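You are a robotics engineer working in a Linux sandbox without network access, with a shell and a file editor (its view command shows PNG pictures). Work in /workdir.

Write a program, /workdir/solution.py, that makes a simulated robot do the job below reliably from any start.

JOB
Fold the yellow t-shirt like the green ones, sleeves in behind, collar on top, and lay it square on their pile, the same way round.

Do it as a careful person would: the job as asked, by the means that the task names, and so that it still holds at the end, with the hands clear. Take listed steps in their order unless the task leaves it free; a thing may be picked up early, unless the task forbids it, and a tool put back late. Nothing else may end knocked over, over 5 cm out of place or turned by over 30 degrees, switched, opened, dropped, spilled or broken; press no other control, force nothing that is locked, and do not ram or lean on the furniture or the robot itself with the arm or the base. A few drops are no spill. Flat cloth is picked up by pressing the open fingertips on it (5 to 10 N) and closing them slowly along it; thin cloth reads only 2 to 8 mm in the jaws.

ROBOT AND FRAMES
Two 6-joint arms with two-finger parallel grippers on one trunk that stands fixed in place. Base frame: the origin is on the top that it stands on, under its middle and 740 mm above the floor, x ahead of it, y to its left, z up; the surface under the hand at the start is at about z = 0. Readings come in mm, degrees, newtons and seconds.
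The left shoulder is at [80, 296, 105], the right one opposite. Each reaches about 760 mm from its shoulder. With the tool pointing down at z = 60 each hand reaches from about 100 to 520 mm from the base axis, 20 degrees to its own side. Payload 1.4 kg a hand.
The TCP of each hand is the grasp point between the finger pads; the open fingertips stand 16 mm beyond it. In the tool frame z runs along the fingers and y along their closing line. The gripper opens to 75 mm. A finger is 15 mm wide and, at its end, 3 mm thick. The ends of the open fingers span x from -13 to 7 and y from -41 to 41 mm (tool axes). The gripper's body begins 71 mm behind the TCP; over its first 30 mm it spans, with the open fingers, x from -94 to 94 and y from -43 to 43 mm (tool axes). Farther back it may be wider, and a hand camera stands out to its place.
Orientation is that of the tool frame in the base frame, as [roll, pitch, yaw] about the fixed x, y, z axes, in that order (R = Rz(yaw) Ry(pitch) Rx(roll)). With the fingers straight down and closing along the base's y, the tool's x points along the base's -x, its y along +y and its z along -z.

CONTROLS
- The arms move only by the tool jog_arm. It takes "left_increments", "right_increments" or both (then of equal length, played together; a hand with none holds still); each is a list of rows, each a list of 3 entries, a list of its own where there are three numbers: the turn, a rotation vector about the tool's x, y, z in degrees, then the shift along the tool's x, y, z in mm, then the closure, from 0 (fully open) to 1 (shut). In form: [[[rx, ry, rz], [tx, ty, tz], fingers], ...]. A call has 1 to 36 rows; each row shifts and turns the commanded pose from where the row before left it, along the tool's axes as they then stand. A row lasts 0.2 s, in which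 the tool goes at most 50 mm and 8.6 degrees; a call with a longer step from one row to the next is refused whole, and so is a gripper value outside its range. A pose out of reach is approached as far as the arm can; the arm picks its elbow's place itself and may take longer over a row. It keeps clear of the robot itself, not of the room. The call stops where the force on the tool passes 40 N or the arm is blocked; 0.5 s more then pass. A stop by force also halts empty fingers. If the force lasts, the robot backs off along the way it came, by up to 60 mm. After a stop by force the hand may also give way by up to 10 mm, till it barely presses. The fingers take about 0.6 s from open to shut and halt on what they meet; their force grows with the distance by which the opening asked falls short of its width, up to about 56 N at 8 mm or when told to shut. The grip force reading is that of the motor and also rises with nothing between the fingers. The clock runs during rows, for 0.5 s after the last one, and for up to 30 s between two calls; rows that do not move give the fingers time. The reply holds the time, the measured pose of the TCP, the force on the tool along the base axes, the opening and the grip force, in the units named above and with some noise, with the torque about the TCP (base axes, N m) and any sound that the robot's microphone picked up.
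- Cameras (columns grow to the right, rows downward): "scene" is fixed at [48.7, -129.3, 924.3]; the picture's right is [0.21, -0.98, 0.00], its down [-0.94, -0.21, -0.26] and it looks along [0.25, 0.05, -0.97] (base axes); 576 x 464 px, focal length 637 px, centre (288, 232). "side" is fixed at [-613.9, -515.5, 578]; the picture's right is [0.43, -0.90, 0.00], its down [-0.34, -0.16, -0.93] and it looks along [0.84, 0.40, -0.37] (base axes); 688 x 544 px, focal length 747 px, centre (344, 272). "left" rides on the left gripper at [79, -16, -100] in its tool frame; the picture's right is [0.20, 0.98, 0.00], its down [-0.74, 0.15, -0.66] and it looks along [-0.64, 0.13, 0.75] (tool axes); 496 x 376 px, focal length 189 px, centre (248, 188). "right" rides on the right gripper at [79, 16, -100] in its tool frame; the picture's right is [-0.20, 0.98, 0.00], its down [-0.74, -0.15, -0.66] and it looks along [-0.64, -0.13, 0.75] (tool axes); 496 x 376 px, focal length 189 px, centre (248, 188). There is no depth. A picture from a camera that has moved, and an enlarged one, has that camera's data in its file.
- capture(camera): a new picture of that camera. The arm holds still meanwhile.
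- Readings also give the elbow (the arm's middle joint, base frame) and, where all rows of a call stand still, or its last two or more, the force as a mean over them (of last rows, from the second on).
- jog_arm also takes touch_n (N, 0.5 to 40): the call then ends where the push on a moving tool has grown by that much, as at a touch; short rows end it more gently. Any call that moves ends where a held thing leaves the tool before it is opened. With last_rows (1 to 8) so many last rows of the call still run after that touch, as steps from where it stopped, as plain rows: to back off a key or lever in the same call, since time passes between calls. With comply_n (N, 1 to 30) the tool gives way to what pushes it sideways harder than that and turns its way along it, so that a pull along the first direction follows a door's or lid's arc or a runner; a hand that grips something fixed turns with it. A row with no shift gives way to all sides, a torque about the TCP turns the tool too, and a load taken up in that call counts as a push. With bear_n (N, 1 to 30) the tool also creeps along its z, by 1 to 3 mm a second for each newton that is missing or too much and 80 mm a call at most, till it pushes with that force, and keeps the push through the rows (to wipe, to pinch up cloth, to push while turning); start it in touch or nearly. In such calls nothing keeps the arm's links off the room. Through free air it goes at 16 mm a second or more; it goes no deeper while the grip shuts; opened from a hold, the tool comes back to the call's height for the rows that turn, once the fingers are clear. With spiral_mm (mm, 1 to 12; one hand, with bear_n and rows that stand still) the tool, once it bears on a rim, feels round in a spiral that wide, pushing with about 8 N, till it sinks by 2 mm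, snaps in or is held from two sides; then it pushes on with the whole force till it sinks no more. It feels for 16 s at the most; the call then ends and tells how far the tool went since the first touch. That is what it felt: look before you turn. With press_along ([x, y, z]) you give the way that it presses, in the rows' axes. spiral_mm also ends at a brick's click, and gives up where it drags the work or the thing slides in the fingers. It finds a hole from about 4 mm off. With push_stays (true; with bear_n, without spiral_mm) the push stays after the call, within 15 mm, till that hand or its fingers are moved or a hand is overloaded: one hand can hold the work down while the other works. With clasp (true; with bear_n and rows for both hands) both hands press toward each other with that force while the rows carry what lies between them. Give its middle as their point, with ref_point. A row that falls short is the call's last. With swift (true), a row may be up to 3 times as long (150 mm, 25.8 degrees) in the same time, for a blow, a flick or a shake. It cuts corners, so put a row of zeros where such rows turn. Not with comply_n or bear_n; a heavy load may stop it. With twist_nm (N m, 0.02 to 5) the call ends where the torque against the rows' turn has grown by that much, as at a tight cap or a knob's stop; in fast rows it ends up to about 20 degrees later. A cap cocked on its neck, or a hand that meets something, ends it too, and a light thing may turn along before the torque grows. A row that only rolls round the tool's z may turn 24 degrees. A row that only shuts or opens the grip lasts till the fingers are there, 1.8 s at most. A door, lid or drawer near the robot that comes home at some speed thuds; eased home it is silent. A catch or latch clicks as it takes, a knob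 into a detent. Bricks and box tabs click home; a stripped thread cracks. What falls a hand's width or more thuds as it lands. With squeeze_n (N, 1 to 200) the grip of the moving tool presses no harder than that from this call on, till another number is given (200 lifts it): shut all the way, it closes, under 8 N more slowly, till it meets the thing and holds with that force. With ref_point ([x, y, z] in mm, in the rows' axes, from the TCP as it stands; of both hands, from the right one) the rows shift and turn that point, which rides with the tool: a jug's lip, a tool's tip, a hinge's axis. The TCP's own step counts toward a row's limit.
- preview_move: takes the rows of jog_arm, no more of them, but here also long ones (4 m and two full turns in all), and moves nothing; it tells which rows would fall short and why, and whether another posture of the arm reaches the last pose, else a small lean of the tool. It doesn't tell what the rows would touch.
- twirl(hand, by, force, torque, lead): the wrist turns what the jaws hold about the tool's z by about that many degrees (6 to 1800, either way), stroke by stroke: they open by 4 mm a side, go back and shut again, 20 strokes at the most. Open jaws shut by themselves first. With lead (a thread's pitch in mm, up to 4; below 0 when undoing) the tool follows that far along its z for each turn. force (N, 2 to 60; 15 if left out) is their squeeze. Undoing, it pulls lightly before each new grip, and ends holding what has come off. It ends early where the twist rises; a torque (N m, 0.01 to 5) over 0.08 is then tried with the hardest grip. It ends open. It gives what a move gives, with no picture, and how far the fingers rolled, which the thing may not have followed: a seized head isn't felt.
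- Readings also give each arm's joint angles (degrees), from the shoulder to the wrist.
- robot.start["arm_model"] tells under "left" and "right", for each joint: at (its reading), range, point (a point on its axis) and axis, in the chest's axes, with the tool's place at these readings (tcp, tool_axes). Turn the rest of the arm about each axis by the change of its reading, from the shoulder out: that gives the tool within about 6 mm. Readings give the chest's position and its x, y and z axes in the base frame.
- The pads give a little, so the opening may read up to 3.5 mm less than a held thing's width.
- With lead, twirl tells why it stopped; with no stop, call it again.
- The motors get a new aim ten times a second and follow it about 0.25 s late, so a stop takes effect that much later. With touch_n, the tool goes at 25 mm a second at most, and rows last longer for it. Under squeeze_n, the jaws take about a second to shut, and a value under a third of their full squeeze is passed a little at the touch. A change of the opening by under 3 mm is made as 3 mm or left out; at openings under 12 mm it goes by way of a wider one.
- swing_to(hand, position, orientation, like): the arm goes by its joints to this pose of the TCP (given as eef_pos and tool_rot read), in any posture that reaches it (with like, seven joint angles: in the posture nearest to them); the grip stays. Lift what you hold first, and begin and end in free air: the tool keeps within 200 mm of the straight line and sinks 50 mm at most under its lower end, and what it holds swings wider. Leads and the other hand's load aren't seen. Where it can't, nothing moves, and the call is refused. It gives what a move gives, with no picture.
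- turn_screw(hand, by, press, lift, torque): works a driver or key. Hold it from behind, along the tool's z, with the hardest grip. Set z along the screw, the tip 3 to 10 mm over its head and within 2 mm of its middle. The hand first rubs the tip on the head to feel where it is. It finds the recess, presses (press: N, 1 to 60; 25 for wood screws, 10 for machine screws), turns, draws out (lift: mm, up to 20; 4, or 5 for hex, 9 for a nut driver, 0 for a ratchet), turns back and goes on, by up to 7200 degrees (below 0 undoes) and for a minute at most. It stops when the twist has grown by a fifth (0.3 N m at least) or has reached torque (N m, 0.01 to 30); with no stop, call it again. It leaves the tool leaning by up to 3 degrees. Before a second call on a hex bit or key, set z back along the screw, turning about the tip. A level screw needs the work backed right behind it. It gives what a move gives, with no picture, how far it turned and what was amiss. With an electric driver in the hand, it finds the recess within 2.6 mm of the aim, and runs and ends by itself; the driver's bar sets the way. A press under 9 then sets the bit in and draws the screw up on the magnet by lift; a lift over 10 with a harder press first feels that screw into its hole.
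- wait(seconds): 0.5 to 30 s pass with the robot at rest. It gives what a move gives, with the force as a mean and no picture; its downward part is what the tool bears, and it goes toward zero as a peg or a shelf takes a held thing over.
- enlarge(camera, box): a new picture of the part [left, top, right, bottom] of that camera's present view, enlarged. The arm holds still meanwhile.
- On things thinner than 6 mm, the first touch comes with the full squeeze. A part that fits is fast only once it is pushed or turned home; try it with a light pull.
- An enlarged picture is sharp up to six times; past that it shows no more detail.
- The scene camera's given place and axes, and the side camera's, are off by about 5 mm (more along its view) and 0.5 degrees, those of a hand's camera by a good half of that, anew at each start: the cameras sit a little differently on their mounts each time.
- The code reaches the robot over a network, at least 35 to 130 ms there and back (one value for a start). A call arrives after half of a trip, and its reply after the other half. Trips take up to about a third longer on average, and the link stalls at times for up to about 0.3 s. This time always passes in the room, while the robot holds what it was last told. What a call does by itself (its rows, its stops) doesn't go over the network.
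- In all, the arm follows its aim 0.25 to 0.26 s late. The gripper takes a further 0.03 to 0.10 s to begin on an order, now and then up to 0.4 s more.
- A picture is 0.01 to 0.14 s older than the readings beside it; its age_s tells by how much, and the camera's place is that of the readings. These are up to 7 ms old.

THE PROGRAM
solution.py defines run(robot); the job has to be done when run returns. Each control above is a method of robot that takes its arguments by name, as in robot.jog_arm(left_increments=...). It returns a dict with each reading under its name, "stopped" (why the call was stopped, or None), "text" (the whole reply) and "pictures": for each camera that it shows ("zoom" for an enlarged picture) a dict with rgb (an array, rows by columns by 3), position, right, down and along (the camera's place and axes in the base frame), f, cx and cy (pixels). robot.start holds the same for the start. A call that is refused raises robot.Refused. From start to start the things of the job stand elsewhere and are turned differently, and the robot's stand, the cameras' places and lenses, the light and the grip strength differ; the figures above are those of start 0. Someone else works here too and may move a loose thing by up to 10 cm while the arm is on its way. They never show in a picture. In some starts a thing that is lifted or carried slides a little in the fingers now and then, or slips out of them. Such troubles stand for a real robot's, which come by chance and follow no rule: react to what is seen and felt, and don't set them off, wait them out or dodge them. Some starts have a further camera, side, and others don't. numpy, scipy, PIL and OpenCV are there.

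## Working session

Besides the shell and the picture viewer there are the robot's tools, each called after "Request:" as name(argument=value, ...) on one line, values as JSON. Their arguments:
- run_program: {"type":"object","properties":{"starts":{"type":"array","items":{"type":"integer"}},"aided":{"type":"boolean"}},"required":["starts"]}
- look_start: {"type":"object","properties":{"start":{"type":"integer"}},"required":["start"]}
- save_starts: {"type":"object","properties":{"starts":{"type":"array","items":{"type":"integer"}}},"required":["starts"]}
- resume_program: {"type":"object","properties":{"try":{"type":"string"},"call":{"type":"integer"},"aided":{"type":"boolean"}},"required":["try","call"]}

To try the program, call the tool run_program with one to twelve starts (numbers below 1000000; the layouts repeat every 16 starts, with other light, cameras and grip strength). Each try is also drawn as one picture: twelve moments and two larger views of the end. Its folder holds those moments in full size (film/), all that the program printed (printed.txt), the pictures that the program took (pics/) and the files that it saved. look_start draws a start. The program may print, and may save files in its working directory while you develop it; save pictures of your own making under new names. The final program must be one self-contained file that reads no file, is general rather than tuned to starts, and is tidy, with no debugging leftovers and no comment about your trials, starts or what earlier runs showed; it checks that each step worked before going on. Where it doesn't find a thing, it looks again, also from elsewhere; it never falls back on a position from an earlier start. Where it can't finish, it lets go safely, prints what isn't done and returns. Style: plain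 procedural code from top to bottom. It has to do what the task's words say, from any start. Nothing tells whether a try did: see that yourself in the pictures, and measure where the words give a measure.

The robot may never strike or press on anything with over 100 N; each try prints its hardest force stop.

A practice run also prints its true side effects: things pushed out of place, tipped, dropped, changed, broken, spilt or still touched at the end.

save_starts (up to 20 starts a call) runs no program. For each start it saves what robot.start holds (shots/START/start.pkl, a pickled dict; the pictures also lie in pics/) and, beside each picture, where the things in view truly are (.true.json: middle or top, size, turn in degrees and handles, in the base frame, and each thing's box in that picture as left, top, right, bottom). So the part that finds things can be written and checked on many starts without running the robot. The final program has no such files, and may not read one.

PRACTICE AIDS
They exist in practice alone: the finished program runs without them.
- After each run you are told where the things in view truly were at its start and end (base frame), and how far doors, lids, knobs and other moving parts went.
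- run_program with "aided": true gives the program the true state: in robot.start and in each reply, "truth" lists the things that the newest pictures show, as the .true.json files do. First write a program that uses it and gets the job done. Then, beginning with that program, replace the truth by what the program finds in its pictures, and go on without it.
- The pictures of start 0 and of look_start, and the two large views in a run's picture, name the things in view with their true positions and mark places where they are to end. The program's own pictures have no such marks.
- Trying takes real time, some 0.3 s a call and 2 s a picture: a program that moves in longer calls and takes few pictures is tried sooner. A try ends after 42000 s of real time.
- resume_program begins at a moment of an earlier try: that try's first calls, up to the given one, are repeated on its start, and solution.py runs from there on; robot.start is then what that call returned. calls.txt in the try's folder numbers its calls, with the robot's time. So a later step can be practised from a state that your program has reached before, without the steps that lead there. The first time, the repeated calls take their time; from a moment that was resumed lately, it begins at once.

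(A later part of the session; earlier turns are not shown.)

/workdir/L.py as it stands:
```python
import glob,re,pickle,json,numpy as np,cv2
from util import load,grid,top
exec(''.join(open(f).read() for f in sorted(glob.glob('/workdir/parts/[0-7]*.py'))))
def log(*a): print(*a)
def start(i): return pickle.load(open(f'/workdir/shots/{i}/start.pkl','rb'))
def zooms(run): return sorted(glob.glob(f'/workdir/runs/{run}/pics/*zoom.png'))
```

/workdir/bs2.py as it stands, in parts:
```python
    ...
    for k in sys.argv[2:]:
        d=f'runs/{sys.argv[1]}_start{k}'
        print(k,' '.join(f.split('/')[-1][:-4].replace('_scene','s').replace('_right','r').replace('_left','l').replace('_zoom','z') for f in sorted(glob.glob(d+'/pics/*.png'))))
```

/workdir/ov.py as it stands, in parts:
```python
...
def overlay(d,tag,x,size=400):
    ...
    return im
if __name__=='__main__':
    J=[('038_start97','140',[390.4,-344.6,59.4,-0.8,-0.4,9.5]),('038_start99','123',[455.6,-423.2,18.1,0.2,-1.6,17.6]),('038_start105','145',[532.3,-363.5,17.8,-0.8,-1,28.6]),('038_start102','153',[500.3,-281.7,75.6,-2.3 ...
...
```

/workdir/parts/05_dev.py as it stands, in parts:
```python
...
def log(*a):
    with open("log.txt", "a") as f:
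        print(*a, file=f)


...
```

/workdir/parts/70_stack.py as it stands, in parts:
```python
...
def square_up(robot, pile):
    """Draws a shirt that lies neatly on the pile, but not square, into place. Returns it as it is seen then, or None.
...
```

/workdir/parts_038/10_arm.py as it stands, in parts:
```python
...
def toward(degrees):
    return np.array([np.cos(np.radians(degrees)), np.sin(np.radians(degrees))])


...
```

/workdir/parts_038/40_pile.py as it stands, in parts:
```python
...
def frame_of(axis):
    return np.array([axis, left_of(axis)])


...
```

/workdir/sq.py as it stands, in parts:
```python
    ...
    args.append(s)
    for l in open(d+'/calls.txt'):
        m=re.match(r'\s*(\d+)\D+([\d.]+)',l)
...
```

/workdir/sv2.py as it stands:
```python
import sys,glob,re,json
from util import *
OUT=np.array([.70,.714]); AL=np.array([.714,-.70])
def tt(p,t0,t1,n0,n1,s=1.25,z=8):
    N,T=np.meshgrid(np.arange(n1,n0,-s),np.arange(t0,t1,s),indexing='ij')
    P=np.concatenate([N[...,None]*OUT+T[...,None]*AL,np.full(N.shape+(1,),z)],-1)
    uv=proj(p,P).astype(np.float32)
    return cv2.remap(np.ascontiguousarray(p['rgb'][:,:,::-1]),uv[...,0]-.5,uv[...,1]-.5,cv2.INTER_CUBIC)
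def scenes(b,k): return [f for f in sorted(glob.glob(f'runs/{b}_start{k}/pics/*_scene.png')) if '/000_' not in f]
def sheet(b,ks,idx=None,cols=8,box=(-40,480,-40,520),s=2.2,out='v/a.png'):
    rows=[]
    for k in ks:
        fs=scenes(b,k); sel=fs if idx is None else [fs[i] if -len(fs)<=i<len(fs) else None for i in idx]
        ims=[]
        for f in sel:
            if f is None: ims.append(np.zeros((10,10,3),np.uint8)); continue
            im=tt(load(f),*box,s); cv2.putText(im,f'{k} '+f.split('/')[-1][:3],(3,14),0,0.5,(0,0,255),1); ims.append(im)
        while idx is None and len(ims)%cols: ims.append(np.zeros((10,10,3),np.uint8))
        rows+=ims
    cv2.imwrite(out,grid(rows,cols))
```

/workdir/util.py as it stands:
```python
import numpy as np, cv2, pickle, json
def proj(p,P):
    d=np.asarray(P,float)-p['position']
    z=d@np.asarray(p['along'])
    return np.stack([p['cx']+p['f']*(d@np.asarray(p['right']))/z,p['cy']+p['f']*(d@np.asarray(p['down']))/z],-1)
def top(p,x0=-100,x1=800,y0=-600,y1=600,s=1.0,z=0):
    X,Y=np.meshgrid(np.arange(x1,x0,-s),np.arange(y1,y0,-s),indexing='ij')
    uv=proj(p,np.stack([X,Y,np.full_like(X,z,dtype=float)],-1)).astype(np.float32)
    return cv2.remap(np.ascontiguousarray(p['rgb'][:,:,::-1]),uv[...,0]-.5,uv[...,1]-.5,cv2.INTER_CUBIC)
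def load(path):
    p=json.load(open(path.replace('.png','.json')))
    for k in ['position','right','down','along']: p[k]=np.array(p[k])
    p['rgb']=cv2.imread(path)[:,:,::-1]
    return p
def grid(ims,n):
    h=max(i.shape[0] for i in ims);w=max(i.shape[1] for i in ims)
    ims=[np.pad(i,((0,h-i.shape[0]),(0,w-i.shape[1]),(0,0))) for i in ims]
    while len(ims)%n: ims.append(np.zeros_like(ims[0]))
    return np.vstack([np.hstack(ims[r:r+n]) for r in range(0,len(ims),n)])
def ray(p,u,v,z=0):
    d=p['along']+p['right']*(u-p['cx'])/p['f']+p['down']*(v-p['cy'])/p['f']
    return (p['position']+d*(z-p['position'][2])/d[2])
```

View /workdir/v/a.png

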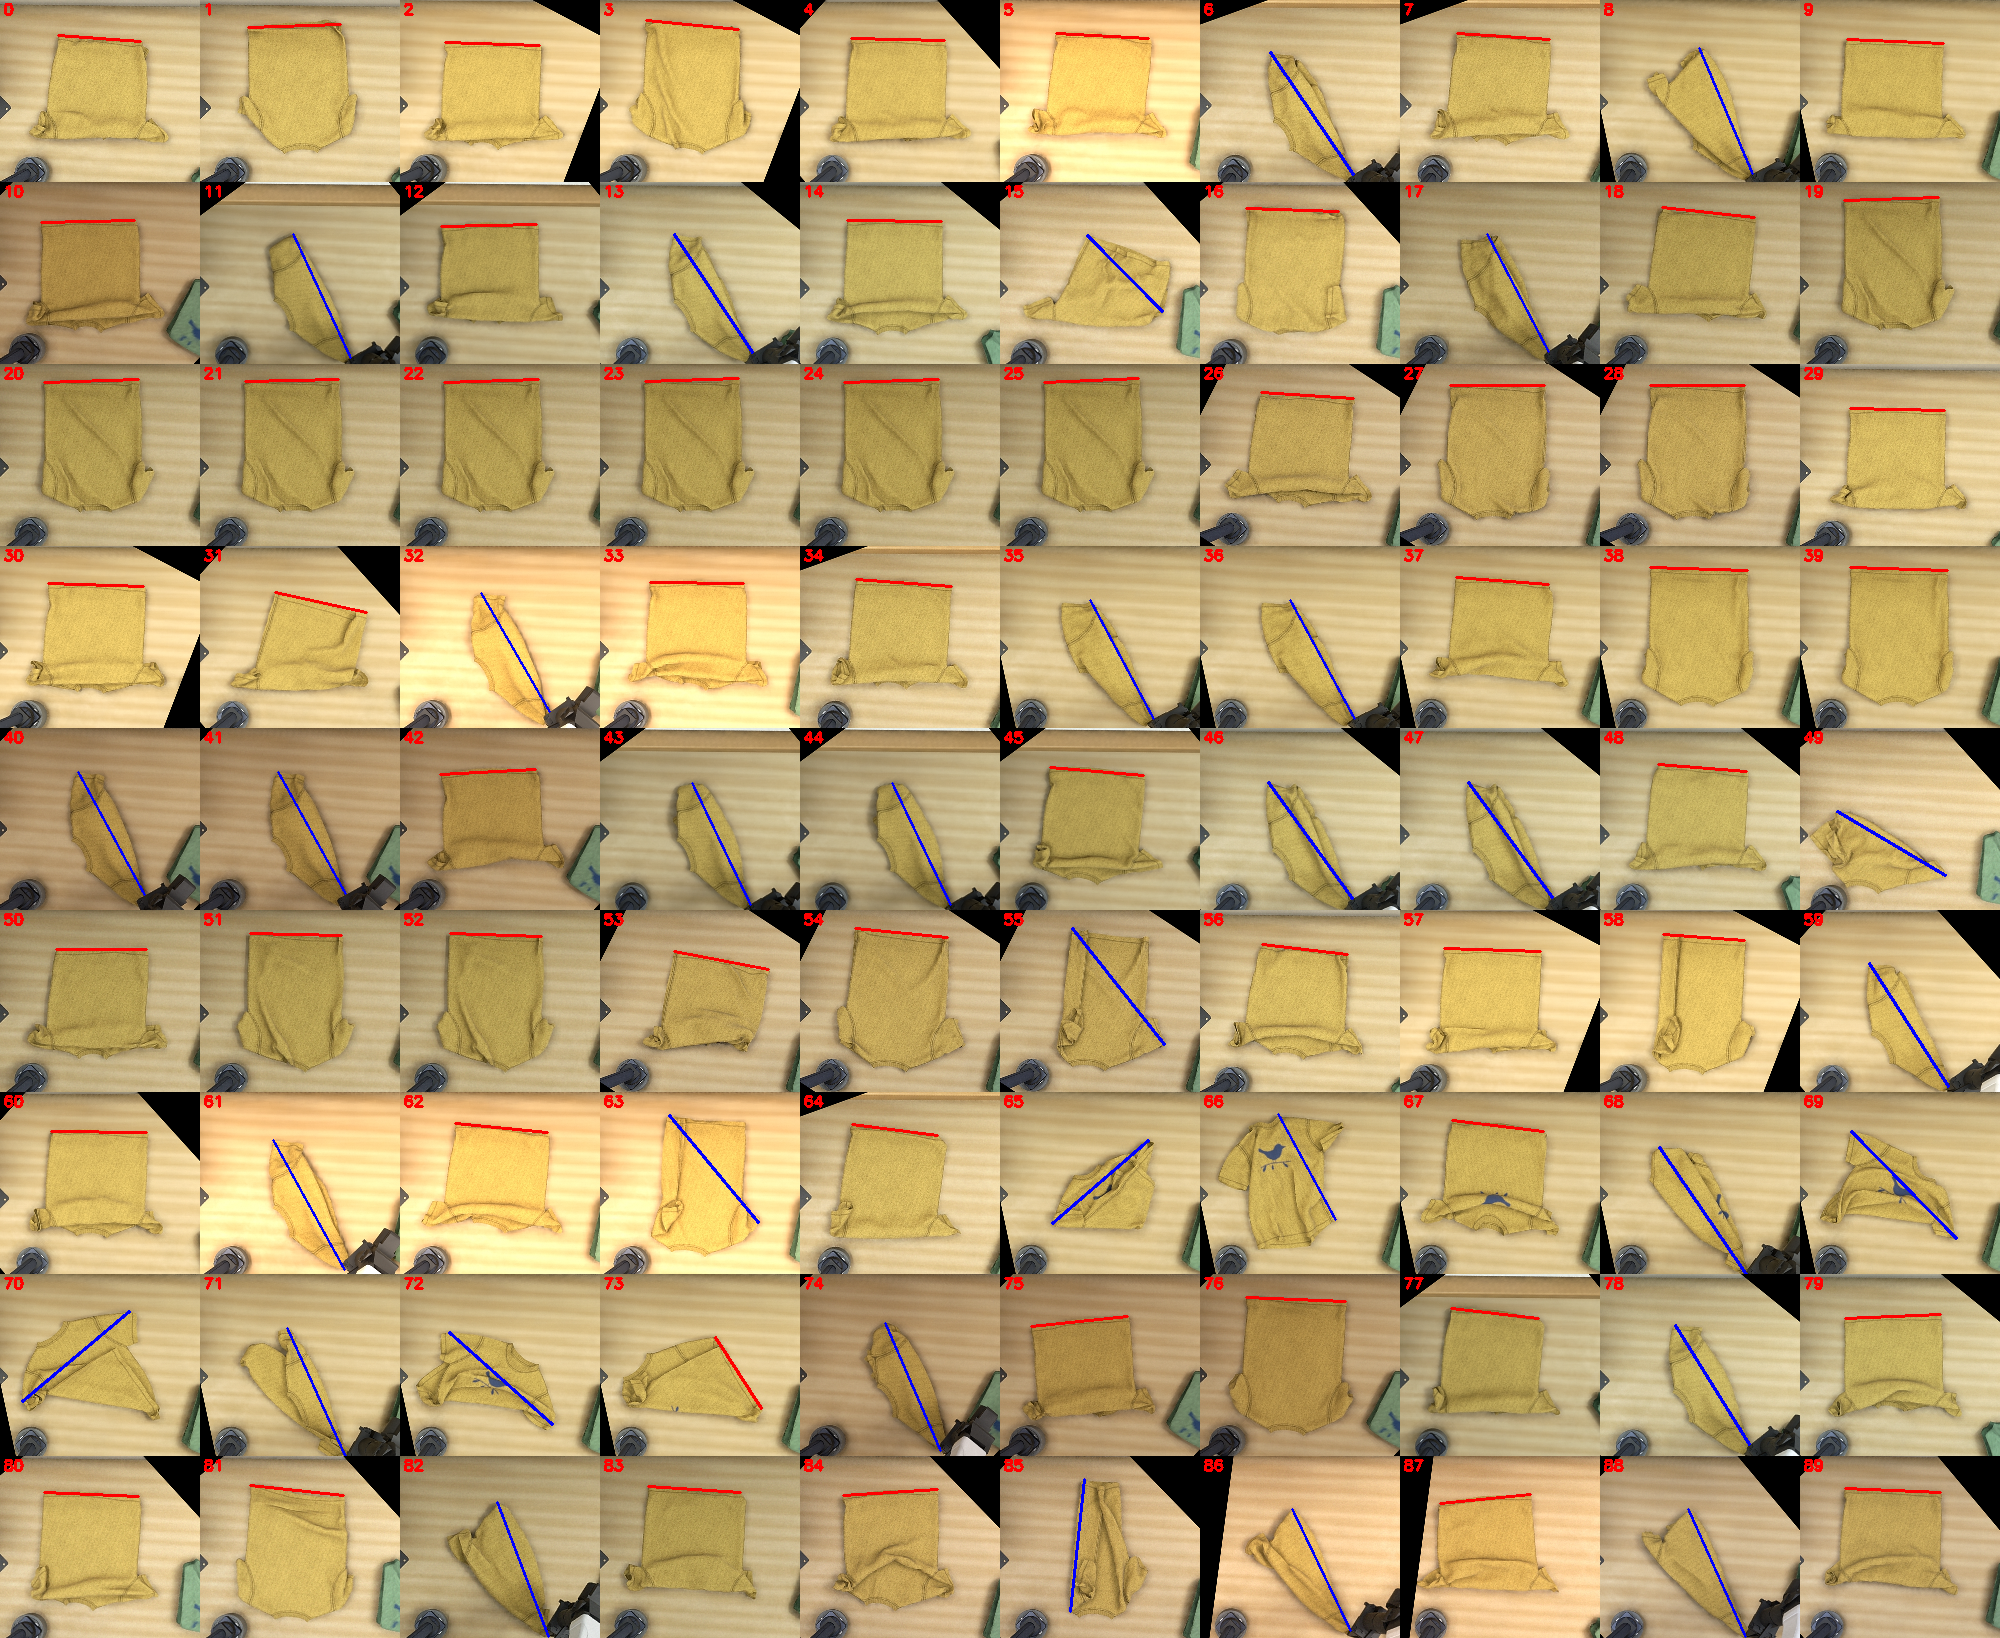

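```bash
cd /workdir; python t.py "FAULT|FINAL|OFF|REACH|ARMS|UNFIN|BAD|BACK" 0 6 2>&1 | tail -20 | cut -c1-200; python - <<'E'
from L import *
import types
# exercise the new pull with a stand-in robot
g=globals()
pile={'middle':np.array([470.,-387.]),'axis':toward(40),'view':None,'droop':np.zeros(3)}
for sh,tu in (([3,15],0),([-16,2],3),([2,-3],9),([2,4],-9),([5,-20],-6)):
    s={'middle':pile['middle']+np.array(sh)@frame_of(pile['axis']),'axis':toward(40+tu),'size':np.array([215.,195.]),'fill':.95,'out':8,'green':5}
    s['print']=np.tile(s['middle']-43*s['axis'],(100,1)); calls=[]
    g['shirt_on']=lambda r,p:s; g['last']['time']=0; g['log']=lambda*a:None
    g['draw_by_edge']=lambda r,at,way,step: calls.append([(frame_of(pile['axis'])@v).round().tolist() for v in (at-s['middle'],way,step)])
    square_up(None,pile); print(sh,tu,calls[:1])
E
```

```text
Not done: the pile of green t-shirts can't be seen
== 0 T 251.8 cpu 11.5

Not done: the pile of green t-shirts can't be seen
== 6 T 295.2 cpu 13.1
Traceback (most recent call last):
  File "<stdin>", line 11, in <module>
  File "<string>", line 1528, in square_up
  File "<string>", line 1544, in shirt_on
  File "<string>", line 1366, in look_from
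  File "<string>", line 327, in route_to
KeyError: 'right'
```

```bash
cd /workdir; grep -E "PILE|corner|BOX|LOOK" /tmp/m0/log.txt | head -12 | cut -c1-160; python - <<'E'
import L
from L import *
g=vars(L)
pile={'middle':np.array([470.,-387.]),'axis':toward(40),'view':None,'droop':np.zeros(3)}
for sh,tu in (([3,15],0),([-16,2],3),([2,-3],9),([2,4],-9),([5,-20],-6),([3,4],2)):
    s={'middle':pile['middle']+np.array(sh)@frame_of(pile['axis']),'axis':toward(40+tu),'size':np.array([215.,195.]),'fill':.95,'out':8,'green':5}
    s['print']=np.tile(s['middle']-43*s['axis'],(100,1)); calls=[]
    g['shirt_on']=lambda r,p:s; g['last']['time']=0; g['log']=lambda*a:None
    g['draw_by_edge']=lambda r,at,way,step: calls.append([(frame_of(pile['axis'])@v).round().tolist() for v in (at-s['middle'],way,step)])
    square_up(None,pile); print(sh,tu,calls[:1])
E
```

```text
LOOK 2.4 area 30 print 0 ['none']
LOOK 33.4 area 113 print 0 ['none', 'diagonal']
LOOK 52.0 area 137 print 0 ['none', 'diagonal', 'hem']
BOX 109.0 [300.  18.] 44 [211. 176.] 1.0 8
PILE 112.6 [ 452.6 -402.2   29.1   -0.4   -0.6   -0.1] 0.9 True
  corner [ 0. -0.]
PILE 116.0 [ 452.6 -402.2   29.1   -0.4   -0.6   -0.1] 0.9 True
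BOX 162.0 [ 444. -404.] 29 [203. 168.] 1.0 8
BOX 162.0 [ 444. -404.] 29 [203. 168.] 1.0 8
LOOK 176.2 area 137 print 0 ['none']
BOX 233.4 [300.  18.] 44 [211. 176.] 1.0 8
[3, 15] 0 []
[-16, 2] 3 [[[107.0, 21.0], [1.0, -0.0], [17.0, -6.0]]]
[2, -3] 9 [[[-50.0, 97.0], [-0.0, 1.0], [8.0, 14.0]]]
[2, 4] -9 [[[-50.0, -97.0], [0.0, -1.0], [8.0, -14.0]]]
[5, -20] -6 [[[34.0, 97.0], [-0.0, 1.0], [-10.0, 24.0]]]
[3, 4] 2 []
```

Request:
run_program(starts=[112,113,114,117,119,120,122,125,126,127], aided=true)

```text
start 112: the program ran to its end; ended at 184 s after 109 calls; force stops 0; side effects: none; picture: runs/039_start112/film.png
truly, at the start (base frame, mm): yellow stamped t-shirt middle [228.0, -173.0, 30.0], its own corners (two of the hem, then the upper outer ends) [[195.0, -189.0, 2.0], [161.0, -141.0, 2.0], [174.0, -181.0, 23.0], [252.0, -148.0, 2.0]], the middle of its top edge [207.0, -104.0, 2.0], 21% lying open; folded green t-shirt middle [449.0, -400.0, 31.0], turned -61.0 degrees; folded green t-shirt middle [455.0, -392.0, 10.0], turned -63.0 degrees
truly, at the end (base frame, mm): yellow stamped t-shirt middle [434.0, -409.0, 55.0], its own corners (two of the hem, then the upper outer ends) [[509.0, -345.0, 56.0], [523.0, -405.0, 50.0], [449.0, -440.0, 58.0], [434.0, -366.0, 53.0]], the middle of its top edge [536.0, -349.0, 43.0], 29% lying open; folded green t-shirt middle [449.0, -399.0, 31.0], turned -61.0 degrees; folded green t-shirt middle [455.0, -392.0, 10.0], turned -63.0 degrees
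The t-shirt lies folded on the pile.

start 113: the program ran to its end; ended at 674 s after 391 calls; force stops 0; side effects: none; picture: runs/039_start113/film.png
truly, at the start (base frame, mm): yellow stamped t-shirt middle [228.0, -173.0, 30.0], its own corners (two of the hem, then the upper outer ends) [[195.0, -189.0, 2.0], [161.0, -141.0, 2.0], [174.0, -181.0, 23.0], [252.0, -148.0, 2.0]], the middle of its top edge [207.0, -104.0, 2.0], 21% lying open; folded green t-shirt middle [397.0, -492.0, 31.0], turned -24.0 degrees; folded green t-shirt middle [397.0, -480.0, 10.0], turned -27.0 degrees
truly, at the end (base frame, mm): yellow stamped t-shirt middle [398.0, 170.0, 20.0], its own corners (two of the hem, then the upper outer ends) [[553.0, 40.0, 28.0], [541.0, 41.0, 2.0], [329.0, 131.0, 24.0], [327.0, 301.0, 41.0]], the middle of its top edge [310.0, 317.0, 24.0], 30% lying open; folded green t-shirt middle [411.0, -478.0, 10.0], turned -31.0 degrees; folded green t-shirt middle [420.0, -498.0, 31.0], turned -30.0 degrees
Not done: time cap

start 114: the program ran to its end; ended at 641 s after 328 calls; force stops 0; side effects: none; picture: runs/039_start114/film.png
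truly, at the start (base frame, mm): yellow stamped t-shirt middle [228.0, -173.0, 30.0], its own corners (two of the hem, then the upper outer ends) [[195.0, -189.0, 2.0], [161.0, -141.0, 2.0], [174.0, -181.0, 23.0], [252.0, -148.0, 2.0]], the middle of its top edge [207.0, -104.0, 2.0], 21% lying open; folded green t-shirt middle [500.0, -366.0, 31.0], turned -57.0 degrees; folded green t-shirt middle [508.0, -360.0, 10.0], turned -60.0 degrees
truly, at the end (base frame, mm): yellow stamped t-shirt middle [326.0, 10.0, 12.0], its own corners (two of the hem, then the upper outer ends) [[502.0, 138.0, 2.0], [439.0, 178.0, 11.0], [228.0, -75.0, 41.0], [263.0, -91.0, 14.0]], the middle of its top edge [250.0, -70.0, 2.0], 62% lying open; folded green t-shirt middle [498.0, -361.0, 31.0], turned -56.0 degrees; folded green t-shirt middle [506.0, -356.0, 10.0], turned -59.0 degrees
Not done: time cap

start 117: the program ran to its end; ended at 180 s after 107 calls; force stops 0; side effects: none; picture: runs/039_start117/film.png
truly, at the start (base frame, mm): yellow stamped t-shirt middle [228.0, -173.0, 30.0], its own corners (two of the hem, then the upper outer ends) [[195.0, -189.0, 2.0], [161.0, -141.0, 2.0], [174.0, -181.0, 23.0], [252.0, -148.0, 2.0]], the middle of its top edge [207.0, -104.0, 2.0], 21% lying open; folded green t-shirt middle [474.0, -321.0, 31.0], turned -73.0 degrees; folded green t-shirt middle [477.0, -312.0, 10.0], turned -76.0 degrees
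truly, at the end (base frame, mm): yellow stamped t-shirt middle [458.0, -339.0, 57.0], its own corners (two of the hem, then the upper outer ends) [[546.0, -289.0, 52.0], [546.0, -366.0, 60.0], [463.0, -363.0, 46.0], [373.0, -315.0, 60.0]], the middle of its top edge [556.0, -284.0, 54.0], 27% lying open; folded green t-shirt middle [474.0, -321.0, 31.0], turned -73.0 degrees; folded green t-shirt middle [477.0, -312.0, 10.0], turned -76.0 degrees
The t-shirt lies folded on the pile.

start 119: the program ran to its end; ended at 234 s after 154 calls; force stops 0; side effects: none; picture: runs/039_start119/film.png
truly, at the start (base frame, mm): yellow stamped t-shirt middle [228.0, -173.0, 30.0], its own corners (two of the hem, then the upper outer ends) [[195.0, -189.0, 2.0], [161.0, -141.0, 2.0], [174.0, -181.0, 23.0], [252.0, -148.0, 2.0]], the middle of its top edge [207.0, -104.0, 2.0], 21% lying open; folded green t-shirt middle [406.0, -432.0, 31.0], turned -29.0 degrees; folded green t-shirt middle [404.0, -417.0, 10.0], turned -31.0 degrees
truly, at the end (base frame, mm): yellow stamped t-shirt middle [413.0, -446.0, 56.0], its own corners (two of the hem, then the upper outer ends) [[431.0, -340.0, 53.0], [499.0, -406.0, 51.0], [439.0, -439.0, 57.0], [418.0, -488.0, 58.0]], the middle of its top edge [451.0, -343.0, 44.0], 26% lying open; folded green t-shirt middle [398.0, -417.0, 10.0], turned -31.0 degrees; folded green t-shirt middle [409.0, -434.0, 31.0], turned -31.0 degrees
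The t-shirt lies folded on the pile.

start 120: the program ran to its end; ended at 647 s after 370 calls; force stops 1, the hardest at 40 N; side effects: none; picture: runs/039_start120/film.png
truly, at the start (base frame, mm): yellow stamped t-shirt middle [228.0, -173.0, 30.0], its own corners (two of the hem, then the upper outer ends) [[195.0, -189.0, 2.0], [161.0, -141.0, 2.0], [174.0, -181.0, 23.0], [252.0, -148.0, 2.0]], the middle of its top edge [207.0, -104.0, 2.0], 21% lying open; folded green t-shirt middle [475.0, -325.0, 31.0], turned -52.0 degrees; folded green t-shirt middle [485.0, -320.0, 10.0], turned -54.0 degrees
truly, at the end (base frame, mm): yellow stamped t-shirt middle [353.0, 21.0, 9.0], its own corners (two of the hem, then the upper outer ends) [[117.0, 81.0, 5.0], [303.0, 244.0, 5.0], [512.0, 62.0, 1.0], [319.0, -123.0, 22.0]], the middle of its top edge [486.0, -84.0, 2.0], 69% lying open; folded green t-shirt middle [473.0, -319.0, 31.0], turned -49.0 degrees; folded green t-shirt middle [480.0, -313.0, 10.0], turned -52.0 degrees
Not done: time cap

start 122: the program ran to its end; ended at 212 s after 140 calls; force stops 0; side effects: none; picture: runs/039_start122/film.png
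truly, at the start (base frame, mm): yellow stamped t-shirt middle [228.0, -173.0, 30.0], its own corners (two of the hem, then the upper outer ends) [[195.0, -189.0, 2.0], [161.0, -141.0, 2.0], [174.0, -181.0, 23.0], [252.0, -148.0, 2.0]], the middle of its top edge [207.0, -104.0, 2.0], 21% lying open; folded green t-shirt middle [470.0, -387.0, 31.0], turned -26.0 degrees; folded green t-shirt middle [469.0, -374.0, 10.0], turned -28.0 degrees
truly, at the end (base frame, mm): yellow stamped t-shirt middle [464.0, -402.0, 57.0], its own corners (two of the hem, then the upper outer ends) [[489.0, -315.0, 63.0], [539.0, -344.0, 49.0], [512.0, -392.0, 57.0], [412.0, -395.0, 58.0]], the middle of its top edge [495.0, -319.0, 43.0], 25% lying open; folded green t-shirt middle [474.0, -389.0, 31.0], turned -33.0 degrees; folded green t-shirt middle [471.0, -370.0, 10.0], turned -31.0 degrees
The t-shirt lies folded on the pile.

start 125: the program ran to its end; ended at 649 s after 334 calls; force stops 0; side effects: none; picture: runs/039_start125/film.png
truly, at the start (base frame, mm): yellow stamped t-shirt middle [228.0, -173.0, 30.0], its own corners (two of the hem, then the upper outer ends) [[195.0, -189.0, 2.0], [161.0, -141.0, 2.0], [174.0, -181.0, 23.0], [252.0, -148.0, 2.0]], the middle of its top edge [207.0, -104.0, 2.0], 21% lying open; folded green t-shirt middle [450.0, -528.0, 31.0], turned -41.0 degrees; folded green t-shirt middle [453.0, -515.0, 10.0], turned -43.0 degrees
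truly, at the end (base frame, mm): yellow stamped t-shirt middle [298.0, -7.0, 16.0], its own corners (two of the hem, then the upper outer ends) [[179.0, 156.0, 8.0], [192.0, 149.0, 13.0], [390.0, -11.0, 16.0], [426.0, 37.0, 6.0]], the middle of its top edge [371.0, -199.0, 5.0], 36% lying open; folded green t-shirt middle [450.0, -528.0, 31.0], turned -41.0 degrees; folded green t-shirt middle [453.0, -515.0, 10.0], turned -43.0 degrees
Not done: time cap

start 126: the program ran to its end; ended at 650 s after 355 calls; force stops 0; side effects: none; picture: runs/039_start126/film.png
truly, at the start (base frame, mm): yellow stamped t-shirt middle [228.0, -173.0, 30.0], its own corners (two of the hem, then the upper outer ends) [[195.0, -189.0, 2.0], [161.0, -141.0, 2.0], [174.0, -181.0, 23.0], [252.0, -148.0, 2.0]], the middle of its top edge [207.0, -104.0, 2.0], 21% lying open; folded green t-shirt middle [449.0, -374.0, 31.0], turned -75.0 degrees; folded green t-shirt middle [453.0, -366.0, 10.0], turned -77.0 degrees
truly, at the end (base frame, mm): yellow stamped t-shirt middle [324.0, -7.0, 8.0], its own corners (two of the hem, then the upper outer ends) [[560.0, 52.0, 2.0], [326.0, 245.0, 13.0], [141.0, 65.0, 22.0], [406.0, -183.0, 1.0]], the middle of its top edge [318.0, -67.0, 14.0], 70% lying open; folded green t-shirt middle [449.0, -374.0, 31.0], turned -75.0 degrees; folded green t-shirt middle [453.0, -366.0, 10.0], turned -77.0 degrees
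Not done: time cap

start 127: the program ran to its end; ended at 434 s after 272 calls; force stops 0; side effects: none; picture: runs/039_start127/film.png
truly, at the start (base frame, mm): yellow stamped t-shirt middle [228.0, -173.0, 30.0], its own corners (two of the hem, then the upper outer ends) [[195.0, -189.0, 2.0], [161.0, -141.0, 2.0], [174.0, -181.0, 23.0], [252.0, -148.0, 2.0]], the middle of its top edge [207.0, -104.0, 2.0], 21% lying open; folded green t-shirt middle [479.0, -364.0, 31.0], turned -40.0 degrees; folded green t-shirt middle [482.0, -350.0, 10.0], turned -42.0 degrees
truly, at the end (base frame, mm): yellow stamped t-shirt middle [473.0, -373.0, 60.0], its own corners (two of the hem, then the upper outer ends) [[477.0, -264.0, 51.0], [552.0, -374.0, 49.0], [517.0, -400.0, 75.0], [435.0, -303.0, 53.0]], the middle of its top edge [547.0, -314.0, 43.0], 26% lying open; folded green t-shirt middle [479.0, -363.0, 31.0], turned -39.0 degrees; folded green t-shirt middle [481.0, -349.0, 10.0], turned -42.0 degrees
The t-shirt lies folded on the pile.
```

```bash
cd /workdir; cat > sm.py <<'E'
import glob,re,sys
for d in sorted(glob.glob(f'runs/{sys.argv[1]}_*')):
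    s=[]; prev=None
    for l in open(d+'/log.txt'):
        if l==prev: continue
        m=re.match(r"LOOK ([\d.]+) area (\d+) print (\d+) (.*)",l)
        if m:
            la=re.findall(r"'(\w+)'",m.group(4))
            s.append(f"{la[-1][0] if len(la)>1 else '|'}{m.group(2)}{'U' if int(m.group(3))>75 else ''}@{float(m.group(1)):.0f}")
        elif l.startswith('BOX') and 'hung' not in ''.join(s[-1:]) and not (s and s[-1].startswith(('F','OFF','BACK'))): s.append('B'+re.sub(r'\.?\s+',' ',l.split(']',1)[1].strip()).replace('.]',']').replace(' ',','))
        elif l.startswith('FINAL'):
            t='F'+re.sub(r'\.?\s+',',',l[6:].strip()).replace('.]',']').replace('[,','[')
            if t not in s[-2:]: s.append(t)
        elif l.startswith(('BAD','NO GRIP','STOP','OFF','BACK','ARMS','REACH','ANCHOR')): s.append(l.split()[0])
        elif l.startswith('FAULT'): s.append('«'+l.strip()[6:].replace('the t-shirt ','')[:28]+'»')
        elif l.startswith('  left behind'): s.append('lb'+l.split()[-1][:3])
        elif l.startswith('  hung'): s.append('hung')
    print(d[-3:],' '.join(s))
E
python sm.py 039
```

```text
112 |30@2 d106@33 h134@54 B47,[219,192],0.99,10 lb-49 hung F[-5,2],0,[222,195],green,0 «180.9 None»
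113 |30@2 d105@76 h137U@95 s119U@115 e96@143 h122@163 ARMS ARMS ARMS B34,[220,238],0.95,11 BAD |50U@227 d91U@259 e119U@281 h128U@301 s100U@328 e94@355 h130@379 B41,[222,200],0.97,12 lb-48 hung F[-0,-15],1,[215,204],green,0 OFF F[3,-12],2,[215,205],green,0 OFF F[5,-9],2,[214,211],green,0 «543.5 is not folded neatly t» |52@558 d57@592 e91@618 BACK
114 |30@3 d105@33 h133@53 ARMS B47,[209,187],0.97,11 lb-29 hung F[11,-14],-4,[207,193],green,17 OFF F[12,-7],-4,[208,205],green,15 OFF F[10,-7],-4,[207,203],green,14 «215.0 is not folded neatly t» |43@230 d55U@263 e81@284 e83U@304 d70U@334 e80@355 h90@381 h101@400 e92@421 h101@440 h102@460 e85@492 h103@511 h103@531 ARMS e87@558 h98@583 h100@603 e71@622 h87@641
117 |30@2 d108@33 h136@53 ARMS B55,[213,184],0.97,14 lb-39 hung F[-5,-10],3,[213,199],green,0 «177.2 None»
119 |30@2 d106@39 h136@59 STOP ARMS B54,[213,184],0.98,11 lb-34 hung F[1,-7],-2,[214,196],green,0 BACK F[1,-7],-2,[217,186],green,23 «230.3 None»
120 |29@3 d100@39 h138@59 STOP STOP STOP REACH STOP REACH REACH REACH ARMS B43,[217,202],0.97,11 lb-47 hung F[-15,-3],3,[202,191],green,10 «189.3 is not folded neatly t» |37@204 d89U@244 e97@269 h134@289 STOP STOP ARMS B47,[222,220],0.96,13 BAD |47U@372 d47@452 d103@525 h135U@545 s107U@577 e85@603 e104@633
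122 |30@2 d104@33 h135@53 B44,[220,193],0.98,9 lb-50 hung F[-3,1],2,[212,192],green,0 BACK F[-3,0],2,[215,185],green,8 «208.8 None»
125 |30@3 d30@26 d70@99 e114@122 h133U@142 s100U@169 e87@204 d71@242 e89@272 h115@293 h116@312 e96@332 h122@359 B42,[212,227],0.93,14 BAD |45U@443 d85U@504 h119U@523 s107U@552 e87@580 e68@606 d51@637
126 |30@2 d109@87 h137U@107 s99U@136 e93@165 h134@185 B45,[226,200],0.97,8 lb-31 hung F[-11,-10],4,[217,222],green,0 «325.4 is not folded neatly t» |42@340 d40@389 d51@445 e64@476 e83@506 d47U@545 d85@609 e102@637
127 |31@2 d104@32 h130@53 ARMS B39,[216,190],0.98,11 B42,[212,188],0.96,12 lb13. hung F[-23,7],-14,[204,195],green,30 «206.2 is not folded neatly t» |43@220 d87@264 e92@284 h135@304 B50,[217,203],0.97,15 lb-12 hung F[-5,-6],-1,[214,200],green,1 «430.0 None»
```

```bash
cd /workdir; cat > pk.py <<'E'
# pk.py BATCH starts: per attempt: flat, strip, lifted, pack, views on the pile
from ov import *
from sv2 import tt
import os
def events(d):
    T={}
    for l in open(d+'/calls.txt'):
        m=re.match(r'(\d+) ([\d.]+) s (\w+)',l)
        if m: T[int(m.group(1))]=float(m.group(2))
    P=[(T.get(int(os.path.basename(f)[:3]),-1),f) for f in sorted(glob.glob(d+'/pics/*.png'))]
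    def at(t,cam): return min((abs(a-t),f) for a,f in P if f.endswith(cam+'.png'))[1]
    L=open(d+'/log.txt').read().split('\n'); out=[]; x=None; seen=set(); onpile=False
    for i,l in enumerate(L):
        if l.startswith('LOOK'): look=float(l.split()[1]); onpile=False; first=True
        if l.startswith('STRIP'):
            if first: out.append(None); out.append(('S',at(look,'scene'))); first=False
            strip=float(l.split()[1])
        if l.startswith('  lifted'): out.append(('S',at(strip,'scene'))); out.append(('S',at(float(l.split()[1]),'scene')))
        if l.startswith('PILE'): x=[float(v) for v in l.split('[')[1].split(']')[0].split()]
        if l.startswith('  hung'): onpile=True
        if l.startswith('BACK'): onpile=None
        if l.startswith('BOX') and onpile is not None:
            t=float(l.split()[1])
            if t in seen: continue
            seen.add(t); out.append(('v',at(t,'right'),x) if onpile else ('s',at(t,'scene')))
    return out
if __name__=='__main__':
    cols=int(sys.argv[2]); size=min(2000//cols,340); ims=[]
    for k in sys.argv[3:]:
        d=f'runs/{sys.argv[1]}_start{k}'
        for e in events(d):
            if e is None:
                while len(ims)%cols: ims.append(np.zeros((size,size,3),np.uint8))
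                continue
            tag=os.path.basename(e[1])[:3]
            if e[0]=='v': im=overlay(d[5:],tag,e[2],size)
            else:
                im=tt(load(e[1]),50,380,70,400,330/size) if e[0]=='s' else tt(load(e[1]),-30,470,-20,480,500/size)
                cv2.putText(im,k+' '+tag,(3,16),0,0.55,(0,0,255),2)
            ims.append(im[:size,:size])
    cv2.imwrite('v/a.png',grid(ims,cols))
E
python pk.py 039 7 112 117 119 122 114 127
```

```text
(no output)
```

View /workdir/v/a.png

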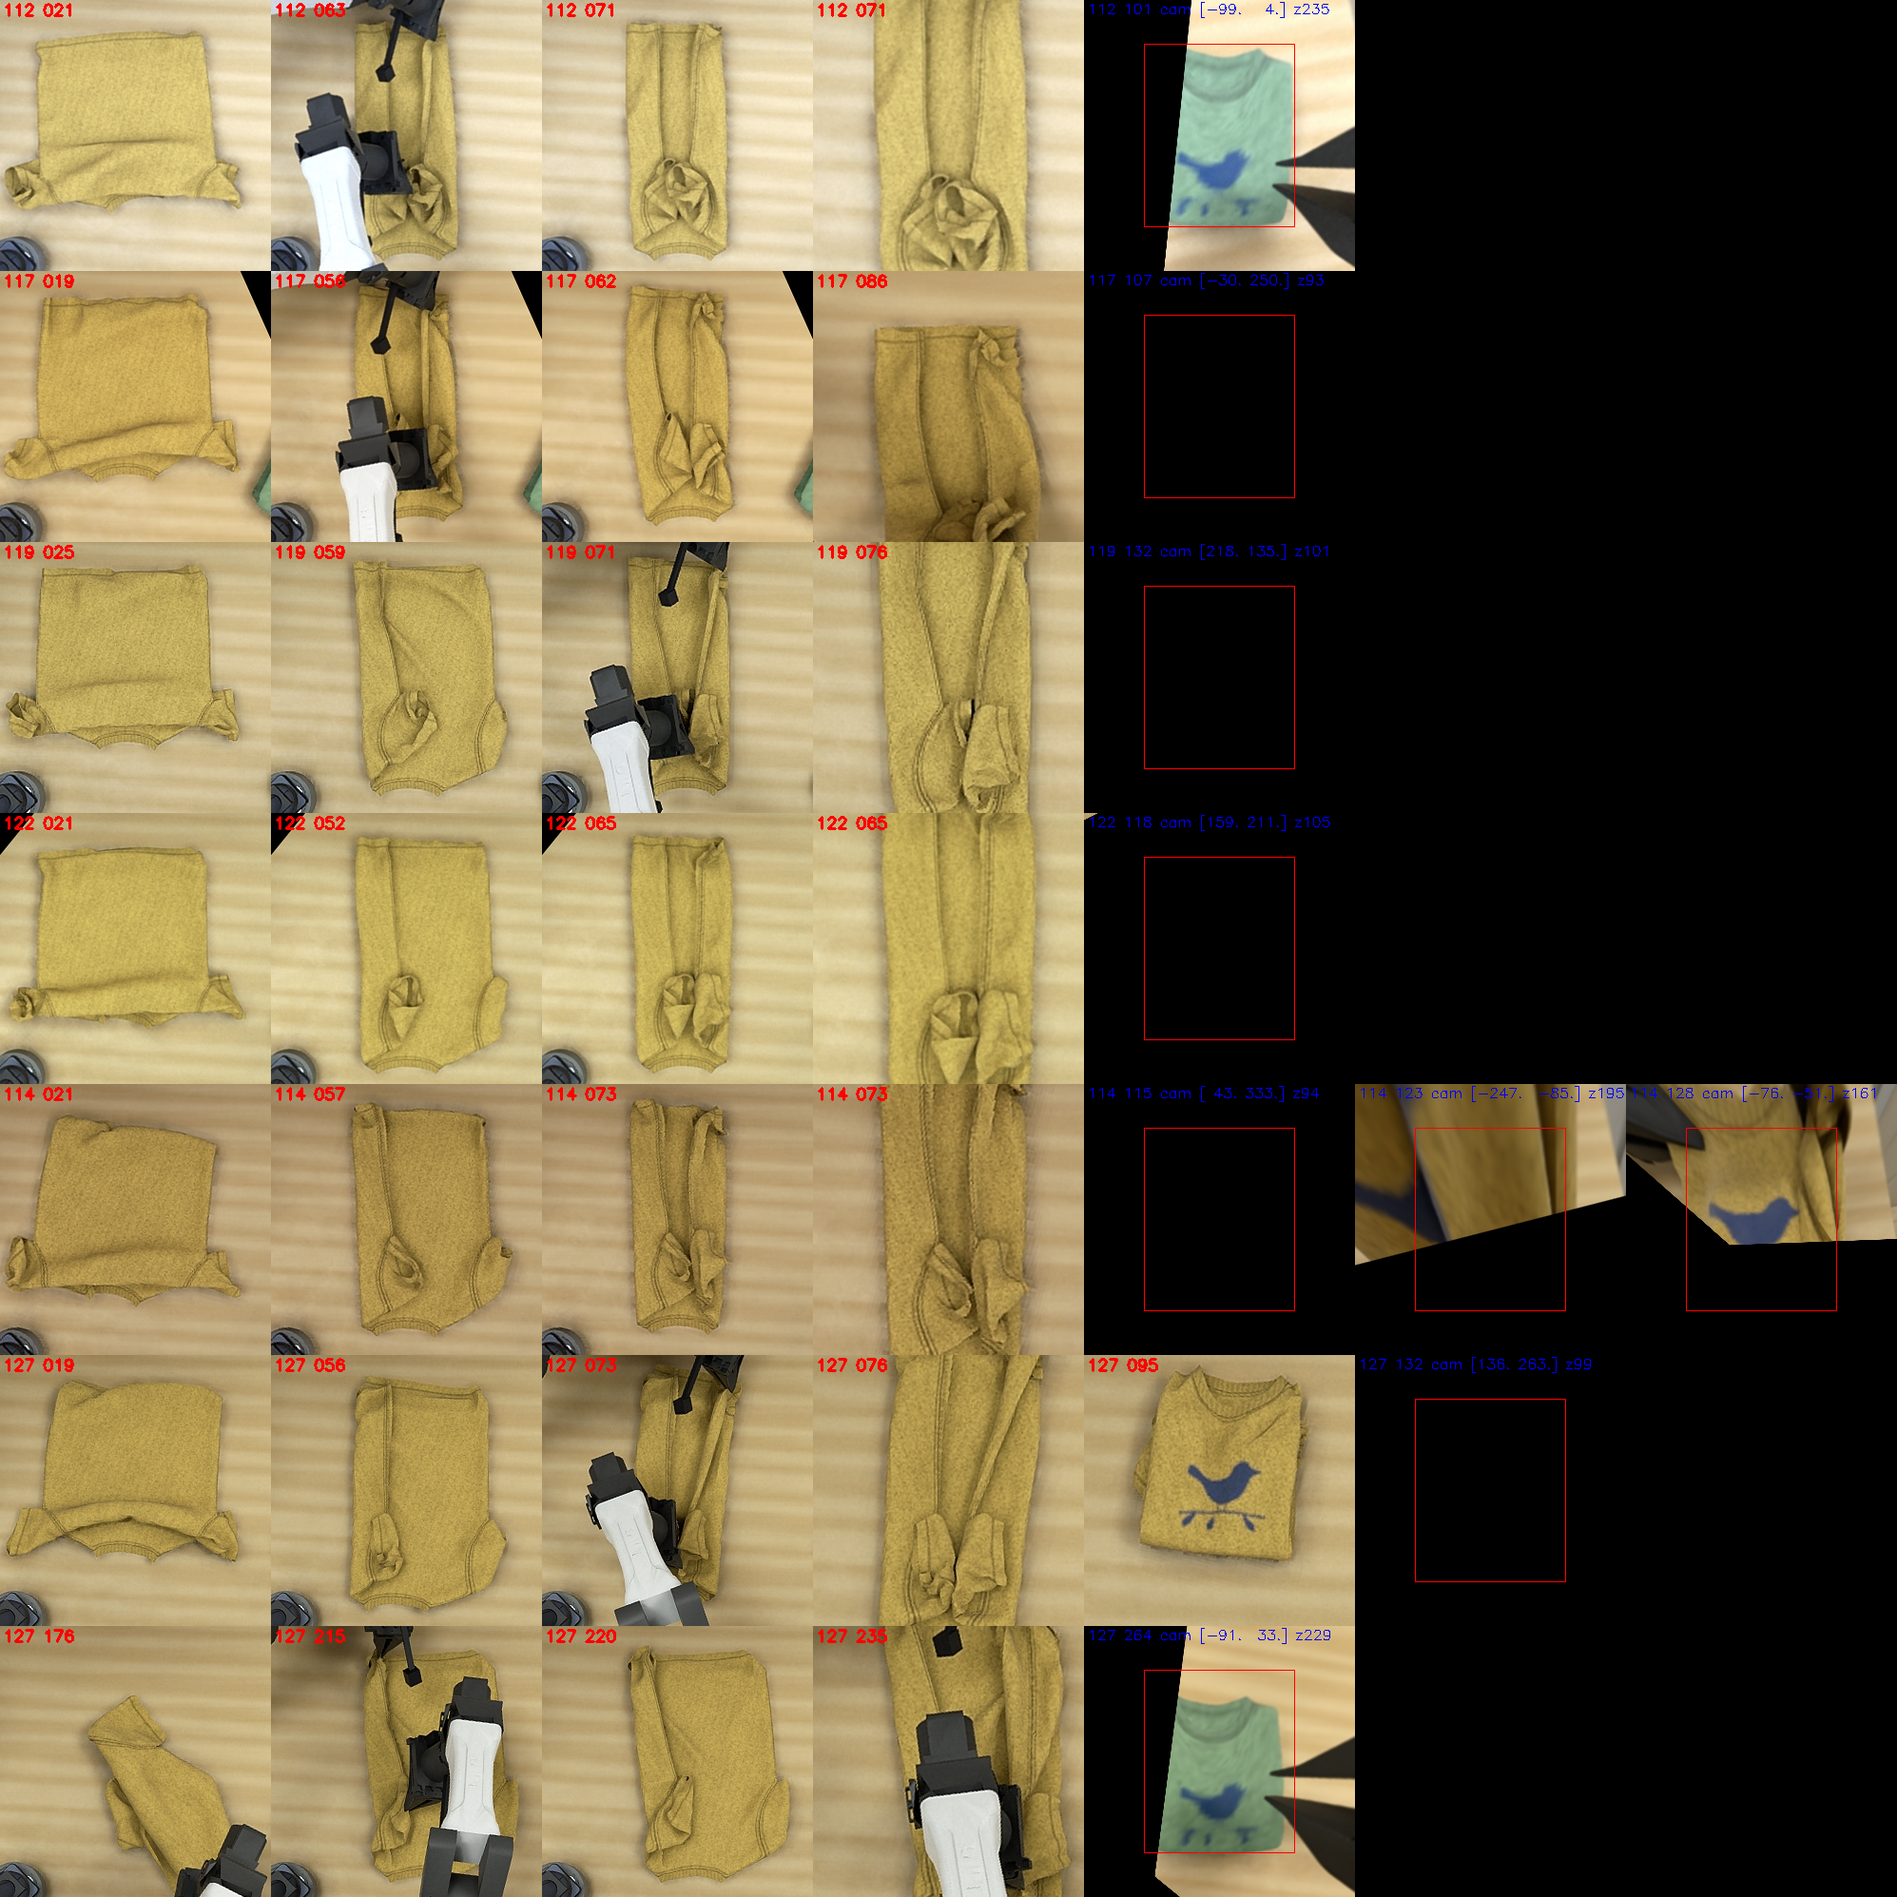

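```bash
cd /workdir; cat runs/039_start112/pics/021_scene.json | tr -d '\n ' | cut -c1-400; echo; grep -c -E "capture|enlarge" runs/039_start112/calls.txt; ls runs/039_start112/pics/*.png | grep -v 000_ | wc -l; python - <<'E'
s=open('pk.py').read()
a=s.index("    T={}"); b=s.index("    def at(")
s=s[:a]+"""    T=[float(l.split()[1]) for l in open(d+'/calls.txt') if 'capture' in l or 'enlarge' in l]
    P=list(zip(T,[f for f in sorted(glob.glob(d+'/pics/*.png')) if '/000_' not in f]))
"""+s[b:]
open('pk.py','w').write(s)
E
grep -E "capture|enlarge" runs/039_start112/calls.txt | head -12 | tr '\n' ';'
```

```text
{"position":[298.4,-133.3,978.8],"right":[1.0,0.0034,0.0],"down":[0.0034,-0.9869,-0.1611],"along":[-0.0005,0.1611,-0.9869],"f":516.3,"cx":288.0,"cy":232.0,"age_s":0.074}

34
34
2 2.5 s capture;7 15.3 s capture;16 33.5 s capture;24 54.2 s capture;27 59.3 s capture;28 59.4 s capture;31 64.2 s capture;33 65.7 s capture;35 67.1 s capture;38 72.4 s capture;41 77.6 s capture;42 77.8 s capture;
```

```bash
cd /workdir; python pk.py 039 7 112 117 119 122 114 127
```

```text
(no output)
```

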